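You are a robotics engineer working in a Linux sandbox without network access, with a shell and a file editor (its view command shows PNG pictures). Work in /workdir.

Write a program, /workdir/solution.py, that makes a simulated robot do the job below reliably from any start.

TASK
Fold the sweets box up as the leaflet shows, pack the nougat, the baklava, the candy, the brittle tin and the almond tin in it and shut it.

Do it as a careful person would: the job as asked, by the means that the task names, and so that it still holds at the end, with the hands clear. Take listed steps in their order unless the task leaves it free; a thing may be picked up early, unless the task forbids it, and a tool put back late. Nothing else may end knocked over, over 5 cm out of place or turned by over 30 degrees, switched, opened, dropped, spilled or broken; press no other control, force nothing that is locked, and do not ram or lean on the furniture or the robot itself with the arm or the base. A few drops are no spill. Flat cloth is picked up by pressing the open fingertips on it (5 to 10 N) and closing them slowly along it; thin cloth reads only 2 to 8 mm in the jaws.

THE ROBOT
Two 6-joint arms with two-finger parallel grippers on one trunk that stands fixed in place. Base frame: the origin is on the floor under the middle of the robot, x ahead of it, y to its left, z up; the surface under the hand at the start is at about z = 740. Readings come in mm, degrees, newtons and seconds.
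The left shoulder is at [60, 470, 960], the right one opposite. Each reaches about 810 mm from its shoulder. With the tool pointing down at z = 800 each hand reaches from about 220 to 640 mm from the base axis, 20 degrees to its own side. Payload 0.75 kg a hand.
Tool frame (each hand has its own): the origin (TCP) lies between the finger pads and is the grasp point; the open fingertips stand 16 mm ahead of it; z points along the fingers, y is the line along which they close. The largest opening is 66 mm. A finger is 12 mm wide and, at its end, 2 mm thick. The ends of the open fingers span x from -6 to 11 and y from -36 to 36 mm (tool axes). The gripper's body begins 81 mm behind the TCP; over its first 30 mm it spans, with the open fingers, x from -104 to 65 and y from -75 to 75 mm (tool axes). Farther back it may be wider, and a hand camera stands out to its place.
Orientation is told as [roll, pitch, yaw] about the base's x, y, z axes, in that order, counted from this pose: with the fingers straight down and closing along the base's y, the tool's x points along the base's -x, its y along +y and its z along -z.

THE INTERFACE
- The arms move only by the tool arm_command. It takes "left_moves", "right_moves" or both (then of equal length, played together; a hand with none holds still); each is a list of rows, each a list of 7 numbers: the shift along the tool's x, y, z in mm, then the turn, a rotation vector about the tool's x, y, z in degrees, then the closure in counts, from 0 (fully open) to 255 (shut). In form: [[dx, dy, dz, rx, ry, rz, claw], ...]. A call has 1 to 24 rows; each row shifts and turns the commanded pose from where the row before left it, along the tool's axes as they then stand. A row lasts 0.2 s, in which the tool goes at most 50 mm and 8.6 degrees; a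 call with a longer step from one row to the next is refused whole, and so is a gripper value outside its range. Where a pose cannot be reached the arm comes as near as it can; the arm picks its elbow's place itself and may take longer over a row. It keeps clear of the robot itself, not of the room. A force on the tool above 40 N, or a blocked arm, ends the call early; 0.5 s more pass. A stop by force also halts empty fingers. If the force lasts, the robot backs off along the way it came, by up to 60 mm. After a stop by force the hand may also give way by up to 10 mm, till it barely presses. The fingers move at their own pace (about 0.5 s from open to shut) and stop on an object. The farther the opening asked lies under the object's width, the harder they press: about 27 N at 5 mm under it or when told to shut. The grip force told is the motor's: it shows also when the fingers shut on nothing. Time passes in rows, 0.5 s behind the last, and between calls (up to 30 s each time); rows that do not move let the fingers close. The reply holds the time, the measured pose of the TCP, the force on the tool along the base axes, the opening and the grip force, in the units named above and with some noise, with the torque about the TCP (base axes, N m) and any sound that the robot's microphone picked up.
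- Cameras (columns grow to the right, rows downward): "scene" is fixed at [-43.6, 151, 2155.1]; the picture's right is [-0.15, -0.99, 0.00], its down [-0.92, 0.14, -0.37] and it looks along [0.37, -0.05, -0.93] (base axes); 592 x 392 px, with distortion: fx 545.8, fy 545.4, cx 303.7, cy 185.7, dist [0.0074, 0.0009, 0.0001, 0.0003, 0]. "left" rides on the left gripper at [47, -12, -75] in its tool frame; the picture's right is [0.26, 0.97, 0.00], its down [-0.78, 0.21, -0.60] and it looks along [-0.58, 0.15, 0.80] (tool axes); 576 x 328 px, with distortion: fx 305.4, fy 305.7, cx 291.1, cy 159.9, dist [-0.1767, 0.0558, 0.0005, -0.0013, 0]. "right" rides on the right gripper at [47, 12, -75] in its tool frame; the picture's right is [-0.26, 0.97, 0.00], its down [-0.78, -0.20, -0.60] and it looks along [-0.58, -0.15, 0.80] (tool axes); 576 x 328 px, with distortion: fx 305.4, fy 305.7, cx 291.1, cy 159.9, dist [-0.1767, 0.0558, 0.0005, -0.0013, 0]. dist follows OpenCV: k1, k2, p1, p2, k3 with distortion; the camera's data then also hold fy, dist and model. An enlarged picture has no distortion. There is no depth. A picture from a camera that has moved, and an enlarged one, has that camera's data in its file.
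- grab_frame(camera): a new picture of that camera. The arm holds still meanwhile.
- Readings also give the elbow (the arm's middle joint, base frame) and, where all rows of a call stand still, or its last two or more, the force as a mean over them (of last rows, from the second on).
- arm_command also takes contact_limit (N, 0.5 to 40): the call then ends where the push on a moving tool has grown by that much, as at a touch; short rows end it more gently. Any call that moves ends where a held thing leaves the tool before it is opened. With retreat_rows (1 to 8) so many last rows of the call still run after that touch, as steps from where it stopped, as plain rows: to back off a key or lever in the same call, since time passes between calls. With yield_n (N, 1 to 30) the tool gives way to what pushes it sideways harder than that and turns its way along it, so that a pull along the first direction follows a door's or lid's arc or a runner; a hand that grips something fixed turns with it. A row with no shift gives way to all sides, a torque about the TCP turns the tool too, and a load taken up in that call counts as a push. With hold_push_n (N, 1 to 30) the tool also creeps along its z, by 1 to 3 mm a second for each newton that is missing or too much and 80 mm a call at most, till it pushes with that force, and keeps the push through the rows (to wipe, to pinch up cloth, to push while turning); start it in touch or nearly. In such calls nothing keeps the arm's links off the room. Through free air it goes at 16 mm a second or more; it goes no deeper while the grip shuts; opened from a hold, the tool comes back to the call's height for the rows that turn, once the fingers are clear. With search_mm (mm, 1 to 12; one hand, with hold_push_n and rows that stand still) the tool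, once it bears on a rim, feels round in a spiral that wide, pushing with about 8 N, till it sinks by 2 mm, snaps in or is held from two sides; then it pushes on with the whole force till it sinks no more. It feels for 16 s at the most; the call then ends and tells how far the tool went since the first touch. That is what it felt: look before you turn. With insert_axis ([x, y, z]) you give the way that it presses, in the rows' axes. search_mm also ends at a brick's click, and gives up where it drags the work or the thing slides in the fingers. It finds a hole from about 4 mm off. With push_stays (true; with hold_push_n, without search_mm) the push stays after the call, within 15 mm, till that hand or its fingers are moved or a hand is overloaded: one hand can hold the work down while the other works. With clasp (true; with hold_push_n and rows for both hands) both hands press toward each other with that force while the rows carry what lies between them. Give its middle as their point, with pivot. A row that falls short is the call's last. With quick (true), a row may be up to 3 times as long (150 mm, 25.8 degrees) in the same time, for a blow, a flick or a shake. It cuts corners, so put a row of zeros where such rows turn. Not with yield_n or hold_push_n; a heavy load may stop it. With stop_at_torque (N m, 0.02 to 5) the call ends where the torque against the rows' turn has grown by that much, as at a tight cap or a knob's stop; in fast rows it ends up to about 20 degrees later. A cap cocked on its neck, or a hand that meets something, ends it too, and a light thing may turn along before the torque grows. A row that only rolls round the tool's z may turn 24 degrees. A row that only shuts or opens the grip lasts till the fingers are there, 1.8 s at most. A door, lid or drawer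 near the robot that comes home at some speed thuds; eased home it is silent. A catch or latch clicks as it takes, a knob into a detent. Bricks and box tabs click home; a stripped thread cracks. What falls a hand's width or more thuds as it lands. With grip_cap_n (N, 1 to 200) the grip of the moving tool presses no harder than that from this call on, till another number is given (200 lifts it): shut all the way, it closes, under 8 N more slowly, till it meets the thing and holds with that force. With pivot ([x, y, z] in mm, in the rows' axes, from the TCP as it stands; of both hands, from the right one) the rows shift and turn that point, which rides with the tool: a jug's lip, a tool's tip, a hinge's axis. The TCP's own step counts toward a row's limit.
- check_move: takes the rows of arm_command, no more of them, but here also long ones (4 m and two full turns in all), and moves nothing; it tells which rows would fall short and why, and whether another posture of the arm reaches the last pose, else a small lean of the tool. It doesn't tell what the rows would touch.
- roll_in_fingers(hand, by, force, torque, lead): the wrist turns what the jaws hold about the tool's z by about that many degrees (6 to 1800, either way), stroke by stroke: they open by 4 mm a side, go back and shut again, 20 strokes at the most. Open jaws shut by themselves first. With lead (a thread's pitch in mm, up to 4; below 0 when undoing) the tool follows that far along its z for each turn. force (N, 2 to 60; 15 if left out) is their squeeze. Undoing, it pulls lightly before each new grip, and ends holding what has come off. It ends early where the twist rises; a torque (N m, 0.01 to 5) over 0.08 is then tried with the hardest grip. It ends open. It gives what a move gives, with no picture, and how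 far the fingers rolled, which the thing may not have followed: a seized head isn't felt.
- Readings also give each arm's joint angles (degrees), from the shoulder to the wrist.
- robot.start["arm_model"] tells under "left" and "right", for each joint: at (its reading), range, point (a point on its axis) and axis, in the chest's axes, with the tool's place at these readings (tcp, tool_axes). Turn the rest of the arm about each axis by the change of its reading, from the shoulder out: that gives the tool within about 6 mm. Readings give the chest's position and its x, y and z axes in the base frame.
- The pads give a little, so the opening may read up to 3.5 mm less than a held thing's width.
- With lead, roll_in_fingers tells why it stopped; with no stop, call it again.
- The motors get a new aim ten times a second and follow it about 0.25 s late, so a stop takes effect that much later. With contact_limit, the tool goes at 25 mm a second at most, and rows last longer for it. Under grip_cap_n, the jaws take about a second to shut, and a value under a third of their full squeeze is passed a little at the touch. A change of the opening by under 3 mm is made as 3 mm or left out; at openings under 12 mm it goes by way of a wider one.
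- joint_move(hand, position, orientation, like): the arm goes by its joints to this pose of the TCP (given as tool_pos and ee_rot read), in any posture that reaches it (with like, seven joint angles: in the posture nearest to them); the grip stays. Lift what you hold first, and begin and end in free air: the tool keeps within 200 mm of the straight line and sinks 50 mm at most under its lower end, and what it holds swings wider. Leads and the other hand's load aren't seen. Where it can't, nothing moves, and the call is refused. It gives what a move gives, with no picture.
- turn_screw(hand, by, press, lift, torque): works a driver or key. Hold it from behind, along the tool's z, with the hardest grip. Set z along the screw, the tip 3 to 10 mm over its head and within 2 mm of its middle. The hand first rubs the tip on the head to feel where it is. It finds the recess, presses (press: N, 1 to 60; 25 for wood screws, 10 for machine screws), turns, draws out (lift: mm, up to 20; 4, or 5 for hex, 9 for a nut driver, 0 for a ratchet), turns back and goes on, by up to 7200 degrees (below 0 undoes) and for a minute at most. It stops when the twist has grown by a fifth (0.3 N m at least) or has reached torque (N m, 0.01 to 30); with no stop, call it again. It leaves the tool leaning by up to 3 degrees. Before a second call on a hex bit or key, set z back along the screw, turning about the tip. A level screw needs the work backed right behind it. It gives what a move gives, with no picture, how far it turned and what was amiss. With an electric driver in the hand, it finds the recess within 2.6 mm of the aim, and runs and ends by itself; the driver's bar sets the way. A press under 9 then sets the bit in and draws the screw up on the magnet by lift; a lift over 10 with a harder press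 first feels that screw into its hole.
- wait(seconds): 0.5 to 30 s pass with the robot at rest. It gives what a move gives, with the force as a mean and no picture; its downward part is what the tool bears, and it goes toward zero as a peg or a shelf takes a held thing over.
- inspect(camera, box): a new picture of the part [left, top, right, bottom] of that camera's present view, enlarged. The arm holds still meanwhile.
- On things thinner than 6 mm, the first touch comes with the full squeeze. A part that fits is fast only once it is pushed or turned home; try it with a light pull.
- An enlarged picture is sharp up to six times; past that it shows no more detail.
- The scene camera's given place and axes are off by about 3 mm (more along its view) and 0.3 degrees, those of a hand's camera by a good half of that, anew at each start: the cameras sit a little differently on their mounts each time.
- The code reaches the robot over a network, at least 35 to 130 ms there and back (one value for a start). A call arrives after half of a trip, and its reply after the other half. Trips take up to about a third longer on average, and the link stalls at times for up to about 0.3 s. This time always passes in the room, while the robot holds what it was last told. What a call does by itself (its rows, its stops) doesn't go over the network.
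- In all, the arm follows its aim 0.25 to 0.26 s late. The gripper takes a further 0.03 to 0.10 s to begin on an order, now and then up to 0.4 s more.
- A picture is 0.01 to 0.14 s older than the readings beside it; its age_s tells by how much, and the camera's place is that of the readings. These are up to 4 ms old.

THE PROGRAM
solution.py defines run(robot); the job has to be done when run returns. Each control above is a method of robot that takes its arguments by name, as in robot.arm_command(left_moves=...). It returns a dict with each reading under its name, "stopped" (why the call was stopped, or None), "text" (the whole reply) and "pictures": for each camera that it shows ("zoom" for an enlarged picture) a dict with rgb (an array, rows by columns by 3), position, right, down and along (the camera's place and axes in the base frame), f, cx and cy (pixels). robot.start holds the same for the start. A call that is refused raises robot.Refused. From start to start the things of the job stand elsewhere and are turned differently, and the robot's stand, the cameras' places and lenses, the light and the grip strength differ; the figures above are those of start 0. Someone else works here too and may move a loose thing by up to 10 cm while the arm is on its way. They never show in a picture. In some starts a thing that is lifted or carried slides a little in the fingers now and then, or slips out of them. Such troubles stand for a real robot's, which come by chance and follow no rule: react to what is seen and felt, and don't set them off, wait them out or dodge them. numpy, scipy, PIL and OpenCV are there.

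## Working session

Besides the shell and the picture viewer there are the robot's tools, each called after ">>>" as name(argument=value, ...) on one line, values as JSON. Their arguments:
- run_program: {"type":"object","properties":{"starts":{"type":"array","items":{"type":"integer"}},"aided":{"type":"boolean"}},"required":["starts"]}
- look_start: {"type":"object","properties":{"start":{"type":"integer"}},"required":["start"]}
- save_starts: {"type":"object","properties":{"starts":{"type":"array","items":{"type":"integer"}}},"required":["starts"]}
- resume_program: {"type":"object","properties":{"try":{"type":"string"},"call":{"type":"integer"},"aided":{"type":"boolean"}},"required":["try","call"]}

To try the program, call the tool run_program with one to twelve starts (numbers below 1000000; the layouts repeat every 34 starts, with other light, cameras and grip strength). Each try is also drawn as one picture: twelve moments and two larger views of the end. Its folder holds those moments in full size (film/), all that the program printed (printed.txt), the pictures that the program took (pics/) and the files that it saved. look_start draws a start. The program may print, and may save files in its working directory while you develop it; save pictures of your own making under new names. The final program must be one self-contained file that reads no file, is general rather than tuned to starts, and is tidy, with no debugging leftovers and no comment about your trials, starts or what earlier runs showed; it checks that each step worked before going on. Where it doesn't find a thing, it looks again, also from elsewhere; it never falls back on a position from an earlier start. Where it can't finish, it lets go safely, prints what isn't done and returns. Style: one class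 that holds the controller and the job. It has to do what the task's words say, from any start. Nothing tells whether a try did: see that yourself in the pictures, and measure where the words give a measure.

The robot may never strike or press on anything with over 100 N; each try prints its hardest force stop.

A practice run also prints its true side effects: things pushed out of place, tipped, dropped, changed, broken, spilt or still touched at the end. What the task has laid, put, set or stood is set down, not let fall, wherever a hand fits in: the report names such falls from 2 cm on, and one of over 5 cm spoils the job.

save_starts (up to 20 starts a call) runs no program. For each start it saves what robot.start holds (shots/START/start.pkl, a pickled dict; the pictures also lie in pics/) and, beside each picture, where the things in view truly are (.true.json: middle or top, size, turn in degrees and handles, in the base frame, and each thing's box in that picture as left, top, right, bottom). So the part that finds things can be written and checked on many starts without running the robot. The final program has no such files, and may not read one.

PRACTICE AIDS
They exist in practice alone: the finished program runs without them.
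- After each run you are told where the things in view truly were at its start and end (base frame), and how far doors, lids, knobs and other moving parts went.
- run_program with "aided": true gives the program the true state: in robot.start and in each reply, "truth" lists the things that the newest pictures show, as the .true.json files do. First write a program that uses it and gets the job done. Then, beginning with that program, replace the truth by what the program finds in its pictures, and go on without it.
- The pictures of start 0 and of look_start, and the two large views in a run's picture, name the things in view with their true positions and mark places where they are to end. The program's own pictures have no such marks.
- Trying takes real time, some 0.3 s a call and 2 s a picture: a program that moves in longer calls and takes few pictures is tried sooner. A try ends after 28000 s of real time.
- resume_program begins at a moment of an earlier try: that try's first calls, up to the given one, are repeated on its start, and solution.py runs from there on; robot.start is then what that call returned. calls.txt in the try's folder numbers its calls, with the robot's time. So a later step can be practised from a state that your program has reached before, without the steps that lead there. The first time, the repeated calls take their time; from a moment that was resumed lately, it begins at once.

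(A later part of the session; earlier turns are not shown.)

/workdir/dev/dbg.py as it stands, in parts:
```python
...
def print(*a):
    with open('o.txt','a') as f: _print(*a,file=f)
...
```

```bash
cd /workdir && cat dev/ctl.py
```

```text
class BoxFolder:
    """The controller of both arms and the job that it does."""

    def __init__(self, robot):
        self.robot = robot
        self.reply = robot.start
        self.command = {h: self.read_pose(h) for h in HANDS}
        self.claw = {h: 0 for h in HANDS}
        self.mount = {h: inverse(self.read_pose(h)) @ given_camera(robot.start["pictures"][h]) for h in HANDS}
        self.errors = {"left": np.zeros(18), "right": np.zeros(18), "scene": np.zeros(6)}
        self.bias = {h: np.zeros(6) for h in HANDS}
        self.goal = {h: self.pose(h) for h in HANDS}
        self.push = {h: np.zeros(3) for h in HANDS}
        self.place = np.zeros(3)
        self.folds = {}
        self.edges = cut_edges(5)

    # ------------------------------------------------------------------ the arms

    def call(self, control, **arguments):
        reply = getattr(self.robot, control)(**arguments)
        if "left_tool_pos" in reply:
            self.reply = reply
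        return reply

    def read_pose(self, hand):
        R = Rotation.from_euler("xyz", self.reply[hand + "_ee_rot"], degrees=True).as_matrix()
        return frame(R @ DOWN, self.reply[hand + "_tool_pos"])

    def motors(self, hand):
        return arm_angles(hand, self.read_pose(hand))

    def stand(self, hand, errors):
        """How the arm's foot truly stands against its drawing."""
        R = spin(errors[9:12])
        return frame(R, SHOULDER[hand] - R @ SHOULDER[hand] + errors[6:9])

    def tcp_at(self, hand, q, errors):
        return self.stand(hand, errors) @ arm_chain(hand, q + errors[:6])[0]

    def pose(self, hand):
        """True pose of the point between the fingertips."""
        return self.tcp_at(hand, self.motors(hand), self.errors[hand]) @ frame(p=TIP)

    def solve(self, hand, M):
        """Motor angles that truly put the point between the fingertips at M."""
        errors = self.errors[hand]
        return arm_angles(hand, inverse(self.stand(hand, errors)) @ M @ frame(p=-TIP)) - errors[:6]

    def margin(self, hand, M):
        """Degrees that the nearest joint has left to its limit at M."""
        q = self.solve(hand, M)
        return min((q - JOINT_LOW).min(), (JOINT_HIGH - q).min())

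    def aim_for(self, hand, q, sense, force):
        """Commanded pose under which the soft joints come to q while the fingertips push with force."""
        weight, load = joint_loads(hand, q, force)
        if np.any(force):
            sense = np.where(abs(sense) > 0.5, sense, np.tanh(load / SERVO / 0.15))
        q = q - SAG * weight + PLAY * sense + load / SERVO + self.bias[hand]
        if (q < JOINT_LOW - 2).any() or (q > JOINT_HIGH + 2).any():
            raise Failed(f"the {hand} hand cannot reach where it has to go {q}")
        return arm_chain(hand, q)[0]

    def rows_along(self, hand, path):
        """Rows for a path of (true pose, opening, force), with sag and friction made up for."""
        command, rows = self.command[hand], []
        q_before = self.solve(hand, self.goal[hand]) if np.any(path[0][2]) else self.motors(hand)
        sense = np.zeros(6)
        for M, opening, force in path:
            q = self.solve(hand, M)
            step = q - q_before
            sense = np.where(abs(step) > 1e-6, np.clip(step / 0.05, -1, 1), sense)
            target = self.aim_for(hand, q, sense, force)
            D = inverse(command) @ target
            shift, rotation = D[:3, 3], spin_of(D[:3, :3])
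            part = min(1.0, 49.5 / (np.linalg.norm(shift) + 1e-9), 8.55 / (np.linalg.norm(rotation) + 1e-9))
            rows.append([*(part * shift).tolist(), *(part * rotation).tolist(), round(255 * (1 - opening / OPEN))])
            command, q_before = command @ frame(spin(part * rotation), part * shift), q
        return rows

    def follow(self, grip=None, **paths):
        """Play the hands' paths together."""
        length = max(map(len, paths.values()))
        rows = {h: self.rows_along(h, path + path[-1:] * (length - len(path))) for h, path in paths.items()}
        for h, path in paths.items():
            self.goal[h], self.claw[h], self.push[h] = path[-1][0], rows[h][-1][6], path[-1][2]
        for first in range(0, length, 24):
            reply = self.call("arm_command", **{h + "_moves": rows[h][first:first + 24] for h in rows},
                              **({"grip_cap_n": grip} if grip else {}))
            if reply["stopped"] or "out of reach" in reply["text"]:
                print("stopped:", reply["stopped"] or [line for line in reply["text"].split("\n") if "reach" in line])
                for h in rows:
                    self.command[h] = self.read_pose(h)
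                return False
            for h in rows:
                for row in rows[h][first:first + 24]:
                    self.command[h] = self.command[h] @ frame(spin(row[3:6]), row[:3])
        return True

    def opening(self, hand):
        return OPEN * (1 - self.claw[hand] / 255)

    def line(self, hand, poses, step=20.0, opening=None, force=(0, 0, 0), start=None):
        """A path through the poses in straight pieces, in rows of at most step mm."""
        path, A = [], self.goal[hand] if start is None else start
        opening = self.opening(hand) if opening is None else opening
        for B in poses:
            D = inverse(A) @ B
            count = int(max(np.linalg.norm(D[:3, 3]) / step, np.linalg.norm(spin_of(D[:3, :3])) / min(7, step))) + 1
            path += [(blend(A, B, (i + 1) / count), opening, force) for i in range(count)]
            A = B
        return path

    def move(self, hand, *poses, rest=0, grip=None, **how):
        path = self.line(hand, poses or [self.goal[hand]], **how)
        return self.follow(grip, **{hand: path + path[-1:] * rest})

    def settle(self, hand, within=1.0, tries=3):
        """Work off what friction has left of the error, in free air."""
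        for _ in range(tries):
            if np.linalg.norm(self.pose(hand)[:3, 3] - self.goal[hand][:3, 3]) < within:
                return
            miss = self.solve(hand, self.goal[hand]) - self.motors(hand)
            self.follow(**{hand: [(self.goal[hand], self.opening(hand), (0, 0, 0))]})
            left = self.solve(hand, self.goal[hand]) - self.motors(hand)
            self.bias[hand] += np.clip(0.7 * left, -0.3, 0.3) * (abs(miss) > 0.03)

    def swing(self, hand, M, opening=None, floor=TABLE + 110):
        """A path to M by the joints, with the fingertips over floor except at its two ends."""
        A, path = self.goal[hand], []
        ends = [frame(p=UP * max(0, floor - X[2, 3])) @ X for X in (A, M)]
        q0, q1 = (self.solve(hand, X) for X in ends)
        poses = []
        for t in np.linspace(0, 1, 61):
            X = self.tcp_at(hand, q0 + t * (q1 - q0), self.errors[hand]) @ frame(p=TIP)
            poses.append(frame(p=UP * max(0, floor - X[2, 3])) @ X)
        poses = [A] + poses + [M]
        steps = [inverse(X) @ Y for X, Y in zip(poses, poses[1:])]
        cost = np.r_[0, np.cumsum([1e-6 + max(np.linalg.norm(D[:3, 3]) / 36, np.linalg.norm(spin_of(D[:3, :3])) / 7.5)
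                                   for D in steps])]
        for s in np.linspace(0, cost[-1], int(cost[-1]) + 2)[1:]:
            i = min(np.searchsorted(cost, s) - 1, len(steps) - 1)
            X = blend(poses[i], poses[i + 1], (s - cost[i]) / (cost[i + 1] - cost[i]))
            path.append((X, self.opening(hand) if opening is None else opening, (0, 0, 0)))
        return path

    def travel(self, hand, M, **how):
        return self.follow(**{hand: self.swing(hand, M, **how)})

    def home(self, hand):
        return frame(lean(-35 * SIDE[hand], 0), (340, 290 * SIDE[hand], 930))

    def anchor(self, hand):
        """Make the commanded pose known by a move to a pose given outright."""
        M = self.read_pose(hand)
        M = frame(M[:3, :3], M[:3, 3] + 10 * UP)
        angles = Rotation.from_matrix(M[:3, :3] @ DOWN).as_euler("xyz", degrees=True)
        self.call("joint_move", hand=hand, position=M[:3, 3].tolist(), orientation=angles.tolist(),
                  like=self.reply[hand + "_joint angles"])
        self.command[hand], self.goal[hand] = M, self.pose(hand)

    # ------------------------------------------------------------------ the cameras

    def view_of(self, name, picture):
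        """A picture with the motor angles under which it was taken."""
        view = dict(picture, name=name, rgb=np.asarray(picture["rgb"]), given=given_camera(picture))
        if name in HANDS:
            view["q"] = arm_angles(name, view["given"] @ inverse(self.mount[name]))
        colour = cv2.GaussianBlur(view["rgb"].astype(np.float32), (0, 0), 0.7)
        view["red"], view["blue"] = colour[..., 0], colour[..., 2]
        return view

    def look(self, name, box=None):
        if box is None:
            return self.view_of(name, self.call("grab_frame", camera=name)["pictures"][name])
        return self.view_of(name, self.call("inspect", camera=name, box=box)["pictures"]["zoom"])

    def camera(self, view, errors=None):
        """True pose of the camera of a view."""
        name = view["name"]
        errors = self.errors[name] if errors is None else errors
        seat = view["given"] if name == "scene" else self.tcp_at(name, view["q"], errors) @ self.mount[name]
        return seat @ frame(spin(errors[-3:]), errors[-6:-3])

    def box(self, place=None):
        x, y, yaw = self.place if place is None else place
        return frame(turn(2, yaw), (x, y, TABLE))

    @staticmethod
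    def card_and_table(view):
        """How much each pixel looks like pale card, and like the brown table."""
        ratio = view["blue"] / (view["red"] + 1)
        return (np.clip((ratio - 0.58) * 8, 0, 1) * np.clip((view["red"] - 60) / 40, 0, 1),
                np.clip((0.68 - ratio) * 8, 0, 1) * np.clip((view["red"] - 30) / 25, 0, 1))

    def flat_edges(self, place=None):
        B = self.box(place)
        return carry(B, [e[1] for e in self.edges]), np.array([e[2] for e in self.edges]) @ B[:3, :3].T

    def find_rim(self, view, camera, points, normals, reach):
        """Where card meets table near the projected points: which were found, their pixels and normals."""
        pixels, seen = project(view, camera, points)
        tangent = project(view, camera, points + np.cross(normals, UP))[0] - pixels
        across = tangent[:, ::-1] * [-1, 1] / (np.linalg.norm(tangent, axis=1, keepdims=True) + 1e-9)
        across *= np.sign((across * (project(view, camera, points + normals)[0] - pixels)).sum(1))[:, None]
        offsets = np.arange(-reach - 3, reach + 3.1, 0.5)
        line = pixels[:, None] + offsets[:, None] * across[:, None]
        blue, red = sample(view["blue"], line), sample(view["red"], line)
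        drop = blue[:, 4:-8] - blue[:, 8:-4]
        likely = (red[:, 12:] > 35) & (blue[:, 12:] < 0.72 * red[:, 12:]) & (blue[:, :-12] > 0.66 * red[:, :-12])
        i, k = np.arange(len(points)), (drop * likely)[:, 1:-1].argmax(1) + 1
        a, b, c = drop[i, k - 1], drop[i, k], drop[i, k + 1]
        offset = offsets[6:-6][k] + 0.5 * np.clip(0.5 * (a - c) / np.minimum(a - 2 * b + c, -1e-3), -1, 1)
        found = seen & likely[i, k] & (b > 0.15 * blue[i, k])
        return found, (pixels + offset[:, None] * across)[found], across[found]

    def match_blank(self, view, spread):
        """Pixels of the flat blank's rim in a view whose camera may be turned by up to spread degrees."""
        points, normals = self.flat_edges()
        camera = self.camera(view)
        card, table = (cv2.GaussianBlur(m, (0, 0), 2) for m in self.card_and_table(view))
        pivot, grid = camera @ frame(p=(0, 0, 60)), np.linspace(-spread, spread, 2 * int(spread) + 1)

        def score(C):
            (inner, seen), (outer, _) = project(view, C, points - 4 * normals), project(view, C, points + 4 * normals)
            return (sample(card, inner) * sample(table, outer) * seen).sum()

        camera = max((pivot @ frame(spin((a, b, c))) @ inverse(pivot) @ camera
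                      for a in grid for b in grid for c in grid[::2]), key=score)
        for reach in (12, 8, 5, 3, 3):
            found, pixels, across = self.find_rim(view, camera, points, normals, reach)
            if found.sum() < 25:
                return None

            def misfit(x):
                at = project(view, camera @ frame(spin(x[3:]), x[:3]), points[found])[0]
                return np.r_[((at - pixels) * across).sum(1), x[:3] / 30, x[3:] / 5]

            fit = least_squares(misfit, np.zeros(6), loss="cauchy", f_scale=reach / 6)
            camera = camera @ frame(spin(fit.x[3:]), fit.x[:3])
        close = abs(fit.fun[:-6]) < 1.2
        if close.sum() < max(25, 0.6 * len(close)):
            return None
        return view, np.flatnonzero(found)[close], pixels[close], across[close]

    def adjust(self, matches):
        """Fit the blank's place and the errors of arms and cameras to all matched views."""
        arm = np.r_[1.0, 0.7, 0.7, 3, 1, 2.5, 3, 3, 3, 0.5, 0.5, 0.2, 1, 1, 2.5, 0.2, 0.2, 0.2]
        scale = np.r_[arm, arm, 3, 3, 5, 0.3, 0.3, 0.3, 300, 300, 300]
        place, rim = self.place.copy(), np.array([e[1] for e in self.edges])

        def unpack(x):
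            x = x * scale
            return {"left": x[:18], "right": x[18:36], "scene": x[36:42]}, place + x[42:]

        def misfit(x):
            errors, at = unpack(x)
            parts = [x]
            for view, index, pixels, across in matches:
                seen = project(view, self.camera(view, errors[view["name"]]), carry(self.box(at), rim[index]))[0]
                parts.append(((seen - pixels) * across).sum(1) / 1.5)
            return np.concatenate(parts)

        start = np.r_[self.errors["left"], self.errors["right"], self.errors["scene"], 0, 0, 0] / scale
        fit = least_squares(misfit, start, x_scale="jac", max_nfev=15)
        self.errors, self.place = unpack(fit.x)
        return 1.5 * np.sqrt(np.mean(fit.fun[len(start):] ** 2))

    def search_blank(self, views):
        """The blank's place from views of the table: the best match of its rim and its face."""
        cell = 4.0
        xs, ys = np.arange(-150, 1000, cell), np.arange(-600, 600, cell)
        ground = np.stack([*np.meshgrid(xs, ys, indexing="ij"), np.full((len(xs), len(ys)), TABLE + CARD)], -1)
        card, table = np.zeros((2,) + ground.shape[:2], np.float32)
        for view in views:
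            pixels, seen = project(view, self.camera(view), ground)
            weight = seen * (1.0 if view["name"] == "scene" else 0.35)
            for total, mask in zip((card, table), self.card_and_table(view)):
                total += sample(mask, pixels) * weight
        rim = np.array([e[1][:2] + 8 * e[2][:2] for e in self.edges])
        best, half = (-np.inf, None), 90
        for yaw in range(-180, 180, 3):
            R = turn(2, yaw)[:2, :2]
            face, ring = np.zeros((2, 2 * half + 1, 2 * half + 1), np.float32)
            for panel in PANELS.values():
                cv2.fillPoly(face, [np.int32(np.round(np.array(panel[3]) @ R.T / cell + half))[:, ::-1]], 1.0)
            for i, j in np.int32(np.round(rim @ R.T / cell + half)):
                cv2.circle(ring, (int(j), int(i)), 2, 1.0, -1)
            ring *= 1 - face
            score = (cv2.matchTemplate(card - 1.5 * table, face / face.sum(), cv2.TM_CCORR)
                     + cv2.matchTemplate(table - 0.5 * card, ring / ring.sum(), cv2.TM_CCORR))
            i, j = np.unravel_index(score.argmax(), score.shape)
            best = max(best, (score[i, j], (xs[i + half], ys[j + half], yaw)))
        return np.array(best[1], float), best[0]

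    def viewpoint(self, hand, target, distance, R):
        """Pose of the fingertips with orientation R from which the camera faces target."""
        mount = self.mount[hand]
        at = target - R @ mount[:3, :3] @ unit((0, -0.1, 1)) * distance
        return frame(R, at - R @ (mount[:3, 3] - TIP))

    def survey_poses(self, hand, count=6):
        """Poses that see much of the blank's rim and differ widely in every joint."""
        points, _ = self.flat_edges()
        picture = self.robot.start["pictures"][hand]
        free = cv2.erode(np.uint8(self.finger_mask(hand) == 0), np.ones((9, 9), np.uint8)).astype(np.float32)
        random, options = np.random.default_rng(0), []
        for _ in range(1500):
            R = lean(-60 * SIDE[hand] + random.uniform(-90, 90), random.uniform(0, 35), random.uniform(-180, 180))
            target = carry(self.box(), (random.uniform(-100, 100), random.uniform(-150, 280), 0))
            M = self.viewpoint(hand, target, random.uniform(220, 340), R)
            x, y, z = M[:3, 3]
            if z < TABLE + 75 or not 290 < x < 500 or y * SIDE[hand] < -60 or self.margin(hand, M) < 12:
                continue
            pixels, seen = project(picture, M @ frame(p=-TIP) @ self.mount[hand], points)
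            options.append(((sample(free, pixels) * seen).sum(), self.solve(hand, M), M))
        options = sorted(options, key=lambda o: -o[0])[:max(count, len(options) // 2)]
        chosen, scale = options[:1], np.array([15, 12, 20, 20, 20, 110])
        while len(chosen) < min(count, len(options)):
            chosen.append(max(options, key=lambda o: o[0] * min(np.linalg.norm((o[1] - c[1]) / scale) for c in chosen)))
        return [c[2] for c in sorted(chosen, key=lambda c: -c[1][5])]

    def finger_mask(self, hand):
        """Where the open fingers stand in a hand's picture."""
        return np.uint8(np.asarray(self.robot.start["pictures"][hand]["rgb"]).max(2) < 70)

    def calibrate(self):
        """Find the blank, then learn from views of it how arms and cameras truly stand."""
        views = [self.view_of(name, picture) for name, picture in self.robot.start["pictures"].items()]
        for hand in HANDS:
            self.anchor(hand)
        self.follow(**{h: self.swing(h, self.home(h)) for h in HANDS})
        views.append(self.look("scene"))
        self.place, score = self.search_blank(views)
        print("blank", self.place, score)
        matches = [m for m in [self.match_blank(views[-1], 0)] if m]
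        if matches:
            self.adjust(matches)
        for hand in HANDS:
            for M in self.survey_poses(hand):
                path = self.swing(hand, M, floor=TABLE + 75)
                self.follow(**{hand: path + path[-1:] * 2})
                known = sum(m[0]["name"] == hand for m in matches)
                match = self.match_blank(self.look(hand), 6 if known < 2 else 2)
                if match:
                    matches.append(match)
                    print(hand, len(match[1]), self.adjust(matches), self.place)
            self.travel(hand, self.home(hand))
```

```bash
cd /workdir && cat dev/job.py dev/dbg.py dev/e1.py
```

```text
    # ------------------------------------------------------------------ the card

    def width(self, hand):
        return self.reply[hand + "_gripper_width"]

    def handed(self, hand, poses):
        """+1 or -1: whether the poses suit the wrist better as they are or with the fingers swapped."""
        def merit(s):
            rolls = np.array([self.solve(hand, M @ frame(np.diag([s, s, 1])))[5] for M in poses])
            return min(25, 170 - abs(rolls).max()) - np.ptp(rolls) / 10 - abs(rolls[0] - self.motors(hand)[5]) / 30

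        return max((1, -1), key=merit)

    def drag(self, hand, at, place):
        """Slide the blank to a place, with both open fingertips pressed on it at a point."""
        options = [[self.box(p) @ frame(lean(heading, tilt), (*at, CARD)) for p in (self.place, place)]
                   for heading in range(0, 360, 15) for tilt in (0, 15, 30)]
        A, B = max(options, key=lambda g: min(25, *(self.margin(hand, M) for M in g)) - 30 * (1 + g[0][2, 2])
                   - 0.03 * abs(self.solve(hand, g[0])[5] - self.motors(hand)[5]))
        self.travel(hand, frame(p=15 * UP) @ A, opening=OPEN)
        self.move(hand, A, step=4)
        self.move(hand, B, step=8, force=(0, 0, -6), rest=2)
        self.move(hand, frame(p=20 * UP) @ B, step=10)

    def crease(self, name, along):
        """Frame of a crease on the table: x runs out over the flat panel, y along the crease."""
        _, point, axis, _ = PANELS[name]
        axis = np.r_[axis, 0.0]
        return self.box() @ frame(np.c_[np.cross(UP, axis), -axis, UP], np.r_[point, 0] + along * abs(axis))

    def pinch(self, hand, name, along, height, roll, grip=14, press=17, hold=()):
        """One stroke: one fingertip pins the crease, the other takes the edge, and the hand rolls inward."""
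        C = self.crease(name, along)
        s = self.handed(hand, [C @ frame(axes((sin(a), 0, -cos(a)), (1, 0, 0)), (25, 0, 0)) for a in (0, roll)])

        def pose(x, z, angle, width):
            return C @ frame(axes((sin(angle), 0, -cos(angle)), (s, 0, 0)), (x, 0, z)) @ frame(p=(0, s * width / 2, 0))

        angle = self.folds.get(name, 0)
        width = height * cos(angle) + 4
        wide, level = min(OPEN, width + 12), -np.degrees(np.arctan2(2.6, max(width, 40)))
        top = pose(-2.5, 12 + height * sin(angle), level, width)
        if np.linalg.norm(self.goal[hand][:3, 3] - top[:3, 3]) > 70:
            self.travel(hand, top, opening=wide)
        else:
            self.move(hand, top, opening=wide, step=8)
        self.settle(hand)
        self.move(hand, pose(-2.5, CARD + 1, level, width), step=5)
        self.move(hand, pose(-2.5, CARD, level, width), force=(0, 0, -0.6 * press, 0))
        self.move(hand, force=(0, 0, -press, -0.4 * s * width), opening=0, grip=grip, rest=4)
        width = self.width(hand)
        x = carry(inverse(C) @ self.pose(hand), (0, -s * width / 2, 0))[0]
        self.rep(f'shut x {x:.1f} g {self.reply[hand+"_finger_force"]}', hand)
        self.goal[hand] = pose(x, CARD, level, width)
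        self.move(hand, pose(x, CARD, level + roll, width), force=(0, 0, -press, -s * width / 2), step=5, rest=1)
        self.rep(f'roll {np.degrees(np.arccos(-self.pose(hand)[2,2])):.1f}', hand)
        for t in hold:
            self.call('wait', seconds=t);self.rep('held', hand)
        wide = min(OPEN, self.width(hand) + 18)
        self.move(hand, pose(x, CARD, level + roll - 7, wide), force=(0, 0, -press / 3, -s * wide / 2), opening=wide, rest=1)
        self.move(hand, pose(x - 2, CARD + 6, level + roll / 3, OPEN), opening=OPEN)
        self.rep('free', hand)

    def fork(self, hand, name, along, height, roll, hold=(), press=8):
        """Close on a half raised panel down by its crease, and lean it inward."""
        C = self.crease(name, along)
        s = self.handed(hand, [C @ frame(axes((sin(a), 0, -cos(a)), (1, 0, 0))) for a in (0, roll)])

        def pose(x, z, angle, width):
            return C @ frame(axes((sin(angle), 0, -cos(angle)), (s, 0, 0)), (x, 0, z)) @ frame(p=(0, s * width / 2, 0))

        angle = self.folds.get(name, 0)
        low, high = min(0, height * cos(angle)) - 7, max(0, height * cos(angle)) + 9
        wide = high - low
        top = pose(low, 12 + height, 0, wide)
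        if np.linalg.norm(self.goal[hand][:3, 3] - top[:3, 3]) > 70:
            self.travel(hand, top, opening=wide)
        else:
            self.move(hand, top, opening=wide, step=8)
        self.settle(hand)
        self.move(hand, pose(low, CARD + 1, 0, wide), step=8)
        self.follow(200, **{hand: [(pose(-2, CARD, 0, w), w, (0, 0, -press)) for w in np.linspace(wide, 0, 7)[1:]]})
        self.move(hand, force=(0, 0, -press), rest=2)
        self.rep('shut', hand)
        self.move(hand, pose(-2, CARD + 1.5, roll, 3), force=(0, 0, -press), step=5, rest=1)
        self.rep(f'roll {np.degrees(np.arccos(-self.pose(hand)[2,2])):.1f} {self.reply[hand+"_finger_force"]}', hand)
        self.zoom('scene', carry(inverse(self.box()) @ C, (0, 0, 20)), 90)
        for t in hold:
            self.call('wait', seconds=t);self.rep('held', hand)
        self.move(hand, pose(-2, CARD + 1.5, 0, 3), force=(0, 0, -2), step=7)
        self.rep('back', hand)
        self.move(hand, pose(-8, CARD + 3, 0, 45), opening=45, rest=1)
        self.move(hand, pose(-8, height + 12, 0, 45))
        self.rep('free', hand)


import pickle,os,time
np.set_printoptions(precision=1,suppress=True,linewidth=220)
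SHORT={'left side':('side',-1),'right side':('side',1),'left front ear':('front ear',-1),'right front ear':('front ear',1),'left back ear':('back ear',-1),'right back ear':('back ear',1),'left lid wing':('wing',-1),'right lid wing':('wing',1),'front wall':'front','wall top':'rim','inner wall':'inner','back wall':'back','lid':'lid','lid flap':'flap'}
_print=print
def print(*a):
    with open('o.txt','a') as f: _print(*a,file=f)
class Dev(BoxFolder):
    def __init__(s,robot,state=None):
        s.log=[];s.tr={};s.ncall=0
        if state:
            s.__dict__.update(pickle.load(open('/workdir/runs/'+state,'rb')));s.robot=robot;s.log=[]
            if 'left_tool_pos' in robot.start: s.reply=robot.start
        else: BoxFolder.__init__(s,robot)
        s.note(robot.start)
    def note(s,r):
        s.now={t['name']:t for t in r.get('truth') or []};s.tr.update(s.now)
    def call(s,control,**k):
        r=BoxFolder.call(s,control,**k);s.ncall+=1;s.note(r)
        s.log.append((control,k,{a:b for a,b in r.items() if a!='pictures'},{h:s.goal[h].copy() for h in HANDS},s.place.copy(),dict(s.folds)))
        return r
    def mark(s,name):
        pickle.dump({k:v for k,v in s.__dict__.items() if k not in('robot','log')},open(name+'.pkl','wb'));print('MARK',name,'call',s.ncall,'t',s.reply['clock'])
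    def angles(s):
        return {SHORT[n[11:]]:t['now'] for n,t in s.now.items() if 'now' in t}
    def rep(s,tag,h=None):
        b=s.tr.get('sweets box',{});o=''
        if h: o=f"tip {carry(inverse(s.box()),s.pose(h)[:3,3])} e {s.box()[:3,:3].T@(s.pose(h)[:3,3]-s.goal[h][:3,3])} F {s.box()[:3,:3].T@s.reply[h+'_contact_force']} w {s.reply[h+'_gripper_width']}"
        nm=lambda k:k if isinstance(k,str) else k[0].replace('front ','f').replace('back ','b')+'+-'[k[1]<0]
        snd=[l for l in s.reply['text'].split('\n') if 'sound' in l or 'hear' in l or 'click' in l]
        print(s.ncall,tag,o,'|',*[int(v) for v in b.get('centre',[])],b.get('yaw'),b.get('tilt') or '',' '.join(f'{nm(k)}={v:.1f}' for k,v in s.angles().items() if abs(v)>.6),*snd)
    def finish(s):
        pickle.dump(s.log,open('log.pkl','wb'));s.mark('end')
    def zoom(s,cam,p,half):
        pic=s.pics[cam] if hasattr(s,'pics') else None
        v=dict(pic,name=cam)
        C=given_camera(pic) if cam=='scene' else s.pose(cam)@frame(p=-TIP)@s.mount[cam]
        u=project(v,C,carry(s.box(),p))[0];w=half*pic['f']/np.linalg.norm(carry(s.box(),p)-C[:3,3]);H,W=pic['rgb'].shape[:2]
        w=min(w,W/2-1);hh=w*H/W;u=np.clip(u,[w,hh],[W-w,H-hh])
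        return s.look(cam,[int(u[0]-w),int(u[1]-hh),int(u[0]+w),int(u[1]+hh)])
def run(robot):
    s=Dev(robot,STATE)
    if not STATE: s.pics=robot.start['pictures']
    try: exp(s)
    finally: s.finish()
PIV={'front':(0,-84),'rim':(0,-134),'inner':(0,-140.8),'back':(0,84),'lid':(0,134.2),'flap':(0,292.2)}
for _s in(1,-1): PIV.update({('side',_s):(84*_s,0),('front ear',_s):(109.7*_s,-80.8),('back ear',_s):(109.7*_s,80.8),('wing',_s):(79.6*_s,213.4)})
def truth_place(s):
    s.folds.update(s.angles());F=panel_frames(s.folds);A=[(0,0)];P=[s.now['sweets box']['centre'][:2]] if 'sweets box' in s.now else []
    if not P: A=[]
    known=s.angles()
    for n,t in s.now.items():
        if 'pivot' in t:
            k=SHORT[n[11:]];p=PANELS[k][0];ok=True
            while p!='floor': ok&=p in known;p=PANELS[p][0]
            if ok: A.append(carry(F[PANELS[k][0]],(*PIV[k],1.5))[:2]);P.append(t['pivot'][:2])
    A=np.array(A,float);P=np.array(P,float)
    if len(A)<3: print('few truth');return
    a,p=A-A.mean(0),P-P.mean(0);yaw=np.degrees(np.arctan2((a[:,0]*p[:,1]-a[:,1]*p[:,0]).sum(),(a*p).sum()))
    s.place=np.r_[(P-A@turn(2,yaw)[:2,:2].T).mean(0),yaw]
def tipat(R,p,finger=0,w=66):
    "pose of the midpoint when the finger on side `finger` of tool y is at p"
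    return frame(R,p)@frame(p=(0,-finger*w/2,0))
def fingers(s,h):
    w=s.reply[h+'_gripper_width'];return np.round([carry(inverse(s.box())@s.pose(h),(0,k*w/2,0)) for k in(-1,1)],1).tolist()
STATE='019_start11/drag.pkl'
def exp(s):
    V=[]
    s.move('right',frame(p=60*UP)@s.goal['right'])
    c=given_camera(s.pics['scene'])[:3,3];print(c)
    p=np.array([400,-150,800.]);d=unit(p+(0,0,100)-c);hd=np.degrees(np.arctan2(d[1],d[0]));print(d,hd)
    for R,w in((lean(hd,-20,0),66),(lean(hd,-20,90),66),(lean(hd,-20,180),0)):
        M=frame(R,p)
        if s.margin('right',M)<0: print('skip',s.solve('right',M));M=M@frame(turn(2,25))
        s.travel('right',M,opening=w);s.move('right',rest=2)
        v=s.zoom('scene',carry(inverse(s.box())@M,(0,0,-120)),290);V.append((v,s.camera(v),s.pose('right'),s.width('right')))
    pickle.dump(V,open('V.pkl','wb'))
```

View /workdir/start0/pics/000_scene.png

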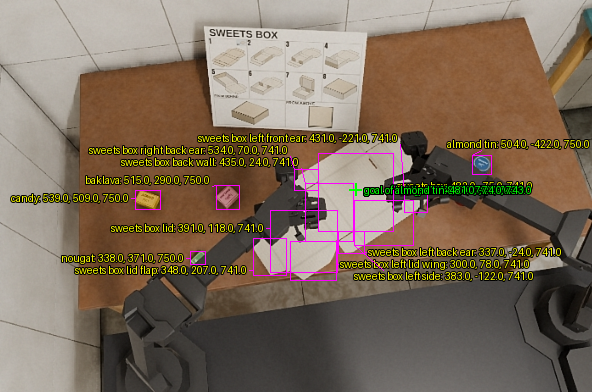

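```bash
cd /workdir && ls pics shots/11 shots/11/pics runs/021_start11 runs/021_start11/film && cat runs/021_start11/o.txt | head -60 && cat dev/mont.py last.sh dev/lg.py; python3 - <<'E'
import json
t=json.load(open('shots/11/pics/000_scene.true.json'))
print(json.dumps(t)[:3500])
E
```

```text
pics:
m.png

runs/021_start11:
calls.txt
end.pkl
film
film.png
log.pkl
o.txt
pics
printed.txt
solution.py

runs/021_start11/film:
00_69s.png
01_81s.png
02_87s.png
03_99s.png
04_112s.png
05_122s.png
06_136s.png
07_144s.png
08_164s.png
09_189s.png
10_200s.png
11_214s.png

shots/11:
pics
start.pkl

shots/11/pics:
000_left.json
000_left.png
000_left.true.json
000_right.json
000_right.png
000_right.true.json
000_scene.json
000_scene.png
000_scene.true.json
94 up  | 420 -64 741 4.0  side-=61.7
101 shut x -0.4 g 6.2 tip [-92.  -21.    2.8] e [ 3.3 -1.   0.7] F [ 2.8  0.6 13.6] w 16.8 | 414 -66 741 4.0  side-=70.5
102 roll 0.7 tip [-89.3 -21.6   3.3] e [ 2.7 -1.6  0.4] F [-2.4 -2.7 17.6] w 5.2 | 412 -67 741 4.0  side-=91.6
103 held tip [-90.2 -21.3   3.6] e [ 1.8 -1.3  0.7] F [-3.5 -2.5 19. ] w 3.8 | 412 -67 741 4.0  side-=91.0
104 held tip [-90.1 -21.1   3.6] e [ 1.9 -1.1  0.7] F [-2.7 -2.9 19.7] w 3.6 | 412 -67 741 4.0  side-=91.0
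105 held tip [-90.1 -21.    3.5] e [ 1.9 -1.   0.6] F [-1.8 -1.9 18.9] w 3.6 | 412 -67 741 4.0  side-=91.0
107 free tip [-113.5  -20.4    5.9] e [ 1.  -0.4 -1.5] F [ 1.5  2.4 -1.1] w 65.9 | 417 -65 741 4.0  side-=62.7
108 up  | 417 -65 741 4.0  side-=62.7
109 wait  | 417 -65 741 4.0  side-=62.7
MARK end call 109 t 214.2
import sys,glob
from PIL import Image,ImageDraw
def mont(files,cols=3,scale=1.0,out='/workdir/pics/m.png'):
    ims=[(f if not isinstance(f,str) else Image.open(f).convert('RGB')) for f in files]
    W=int(max(m.width for m in ims)*scale);H=int(max(m.height for m in ims)*scale)
    o=Image.new('RGB',(W*cols,H*((len(ims)+cols-1)//cols)))
    for i,(m,f) in enumerate(zip(ims,files)):
        m=m.resize((int(m.width*scale),int(m.height*scale)),Image.LANCZOS)
        if isinstance(f,str): ImageDraw.Draw(m).text((3,3),f.split('/')[-1],fill=(0,255,255))
        o.paste(m,((i%cols)*W,(i//cols)*H))
    o.save(out)
if __name__=='__main__':
    mont(sys.argv[3:],int(sys.argv[1]),float(sys.argv[2]))
#!/bin/bash
cd /workdir; n=$(ls runs | sed 's/_.*//' | sort | tail -1); for d in runs/${n}_*; do echo == $d; cat $d/o.txt; tail -5 $d/printed.txt; done; date
import pickle,sys,glob,re
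d=sorted(glob.glob('/workdir/runs/*'))[-1] if len(sys.argv)<2 or sys.argv[1]=='-' else '/workdir/runs/'+sys.argv[1]
log=pickle.load(open(d+'/log.pkl','rb'))
a,b=(int(sys.argv[2]),int(sys.argv[3])) if len(sys.argv)>3 else (0,len(log))
for i,(c,k,r,*_) in list(enumerate(log))[a:b]:
    t=[l for l in r['text'].split('\n') if not re.match(r'^(left_|right_|clock|chest)',l)]
    print(i,c,{x:(len(y) if isinstance(y,list) else y) for x,y in k.items()},r.get('clock'),' / '.join(t)[:400])
{"time_s": 0.0, "things": [{"name": "sweets box", "centre": [406.0, 5.0, 741.0], "size": [168.0, 168.0, 3.0], "yaw": 2.0, "tilt": 0, "foot_top_z": [740.0, 743.0], "box": [287, 203, 378, 235]}, {"name": "nougat", "centre": [379.0, 410.0, 750.0], "size": [55.0, 40.0, 20.0], "yaw": -50.0, "tilt": 0, "foot_top_z": [740.0, 760.0], "box": [328, 162, 351, 174]}, {"name": "sweets box inside", "top": [406.0, 7.0, 743.0], "size": [141.0, 131.0], "yaw": 2.0}, {"name": "baklava", "centre": [578.0, 377.0, 750.0], "size": [50.0, 42.0, 21.0], "yaw": 137.0, "tilt": 0, "foot_top_z": [740.0, 761.0], "box": [400, 167, 426, 180]}, {"name": "candy", "centre": [650.0, 348.0, 750.0], "size": [56.0, 36.0, 20.0], "yaw": -89.0, "tilt": 0, "foot_top_z": [740.0, 760.0], "box": [433, 170, 451, 184]}, {"name": "brittle tin", "centre": [679.0, -324.0, 750.0], "size": [50.0, 50.0, 20.0], "yaw": 46.0, "tilt": 0, "foot_top_z": [740.0, 760.0], "box": [501, 293, 546, 326]}, {"name": "almond tin", "centre": [353.0, -310.0, 750.0], "size": [50.0, 50.0, 20.0], "yaw": 44.0, "tilt": 0, "foot_top_z": [740.0, 760.0], "box": [256, 269, 293, 298]}, {"name": "sweets box left front ear", "centre": [301.0, -109.0, 741.0], "handles": [[312.0, -131.0, 741.0]], "moves": "turns", "axis": [-1.0, -0.04, 0.0], "pivot": [299.0, -80.0, 741.0], "now":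 -0.0, "shut_open": [90.0, 0.0], "box": [257, 229, 285, 243]}, {"name": "sweets box front wall", "centre": [410.0, -104.0, 741.0], "moves": "turns", "axis": [-1.0, -0.04, 0.0], "pivot": [409.0, -79.0, 741.0], "now": -0.0, "shut_open": [90.0, 0.0], "box": [282, 231, 380, 247]}, {"name": "sweets box left side", "centre": [297.0, 1.0, 741.0], "moves": "turns", "axis": [-0.04, 1.0, 0.0], "pivot": [322.0, 2.0, 741.0], "now": 0.0, "shut_open": [90.0, 0.0], "box": [261, 203, 299, 231]}, {"name": "sweets box wall top", "centre": [411.0, -132.0, 741.0], "moves": "turns", "axis": [-1.0, -0.04, 0.0], "pivot": [411.0, -129.0, 741.0], "now": -0.0, "shut_open": [90.0, 0.0], "box": [283, 241, 377, 247]}, {"name": "sweets box inner wall", "centre": [412.0, -160.0, 741.0], "handles": [[413.0, -177.0, 741.0]], "moves": "turns", "axis": [-1.0, -0.04, 0.0], "pivot": [411.0, -136.0, 741.0], "now": -0.0, "shut_open": [90.0, 0.0], "box": [280, 242, 377, 259]}, {"name": "sweets box right front ear", "centre": [519.0, -101.0, 741.0], "handles": [[516.0, -123.0, 741.0]], "moves": "turns", "axis": [-1.0, -0.04, 0.0], "pivot": [519.0, -71.0, 741.0], "now": -0.0, "shut_open": [90.0, 0.0], "box": [380, 234, 406, 249]}, {"name": "sweets box left back ear", "centre": [293.0, 110.0, 741.0], "handles": [[302.0, 132.0, 741.0]], "moves": "turns", "axis": [1.0, 0.04, 0.0], "pivot": [293.0, 82.0, 741.0], "now": 0.0, "shut_open": [90.0, 0.0], "box": [277, 196, 300, 203]}, {"name": "sweets box right side", "centre": [515.0, 9.0, 741.0], "moves": "turns", "axis": [0.04, -1.0, 0.0], "pivot": [490.0, 8.0, 741.0], "now": 0.0, "shut_open": [90.0, 0.0], "box": [377, 207, 406, 237]}, {"name": "sweets box back wall", "centre": [402.0, 114.0, 741.0], "moves": "turns", "axis": [1.0, 0.04, 0.0], "pivot": [403.0, 89.0, 741.0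], "now": -0.0, "shut_open": [90.0, 0.0], "box": [299, 197, 377, 207]}]}
```

```bash
cd /workdir && ls runs/002_start1/pics runs/003_start0/pics | head -60; cat dev/top.py | head -40
```

```text
runs/002_start1/pics:
000_left.json
000_left.png
000_right.json
000_right.png
000_scene.json
000_scene.png

runs/003_start0/pics:
000_left.json
000_left.png
000_right.json
000_right.png
000_scene.json
000_scene.png
001_zoom.json
001_zoom.png
002_zoom.json
002_zoom.png
003_zoom.json
003_zoom.png
import sys,pickle,json
exec(open('/workdir/dev/head.py').read())
tiles=[];k=0.3
for st in range(24):
    S=pickle.load(open(f'/workdir/shots/{st}/start.pkl','rb'));p=S['pictures']['scene']
    xs=np.arange(850,100,-1/k);ys=np.arange(600,-600,-1/k)
    G=np.stack([*np.meshgrid(xs,ys,indexing='ij'),np.full((len(xs),len(ys)),741.)],-1)
    px,seen=project(p,given_camera(p),G)
    im=cv2.remap(np.asarray(p['rgb']),px[...,0].astype('f4'),px[...,1].astype('f4'),cv2.INTER_LINEAR)[...,::-1].copy()
    for x in range(200,800,100):
        r=int((850-x)*k);im[r,::6]=(0,255,0) if x!=300 else (0,0,255)
    im[::6,180]=(0,255,0)
    T=json.load(open(f'/workdir/shots/{st}/pics/000_scene.true.json'));T=T if isinstance(T,list) else T['things']
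    b=[t for t in T if t['name']=='sweets box']
    cv2.putText(im,f"{st} {b[0]['centre'][:2] if b else ''} {b[0]['yaw'] if b else ''}".replace('.0',''),(2,12),0,0.42,(0,255,255),1)
    tiles.append(im)
cv2.imwrite('/workdir/pics/m.png',np.vstack([np.hstack(tiles[i:i+4]) for i in range(0,24,4)]))
```

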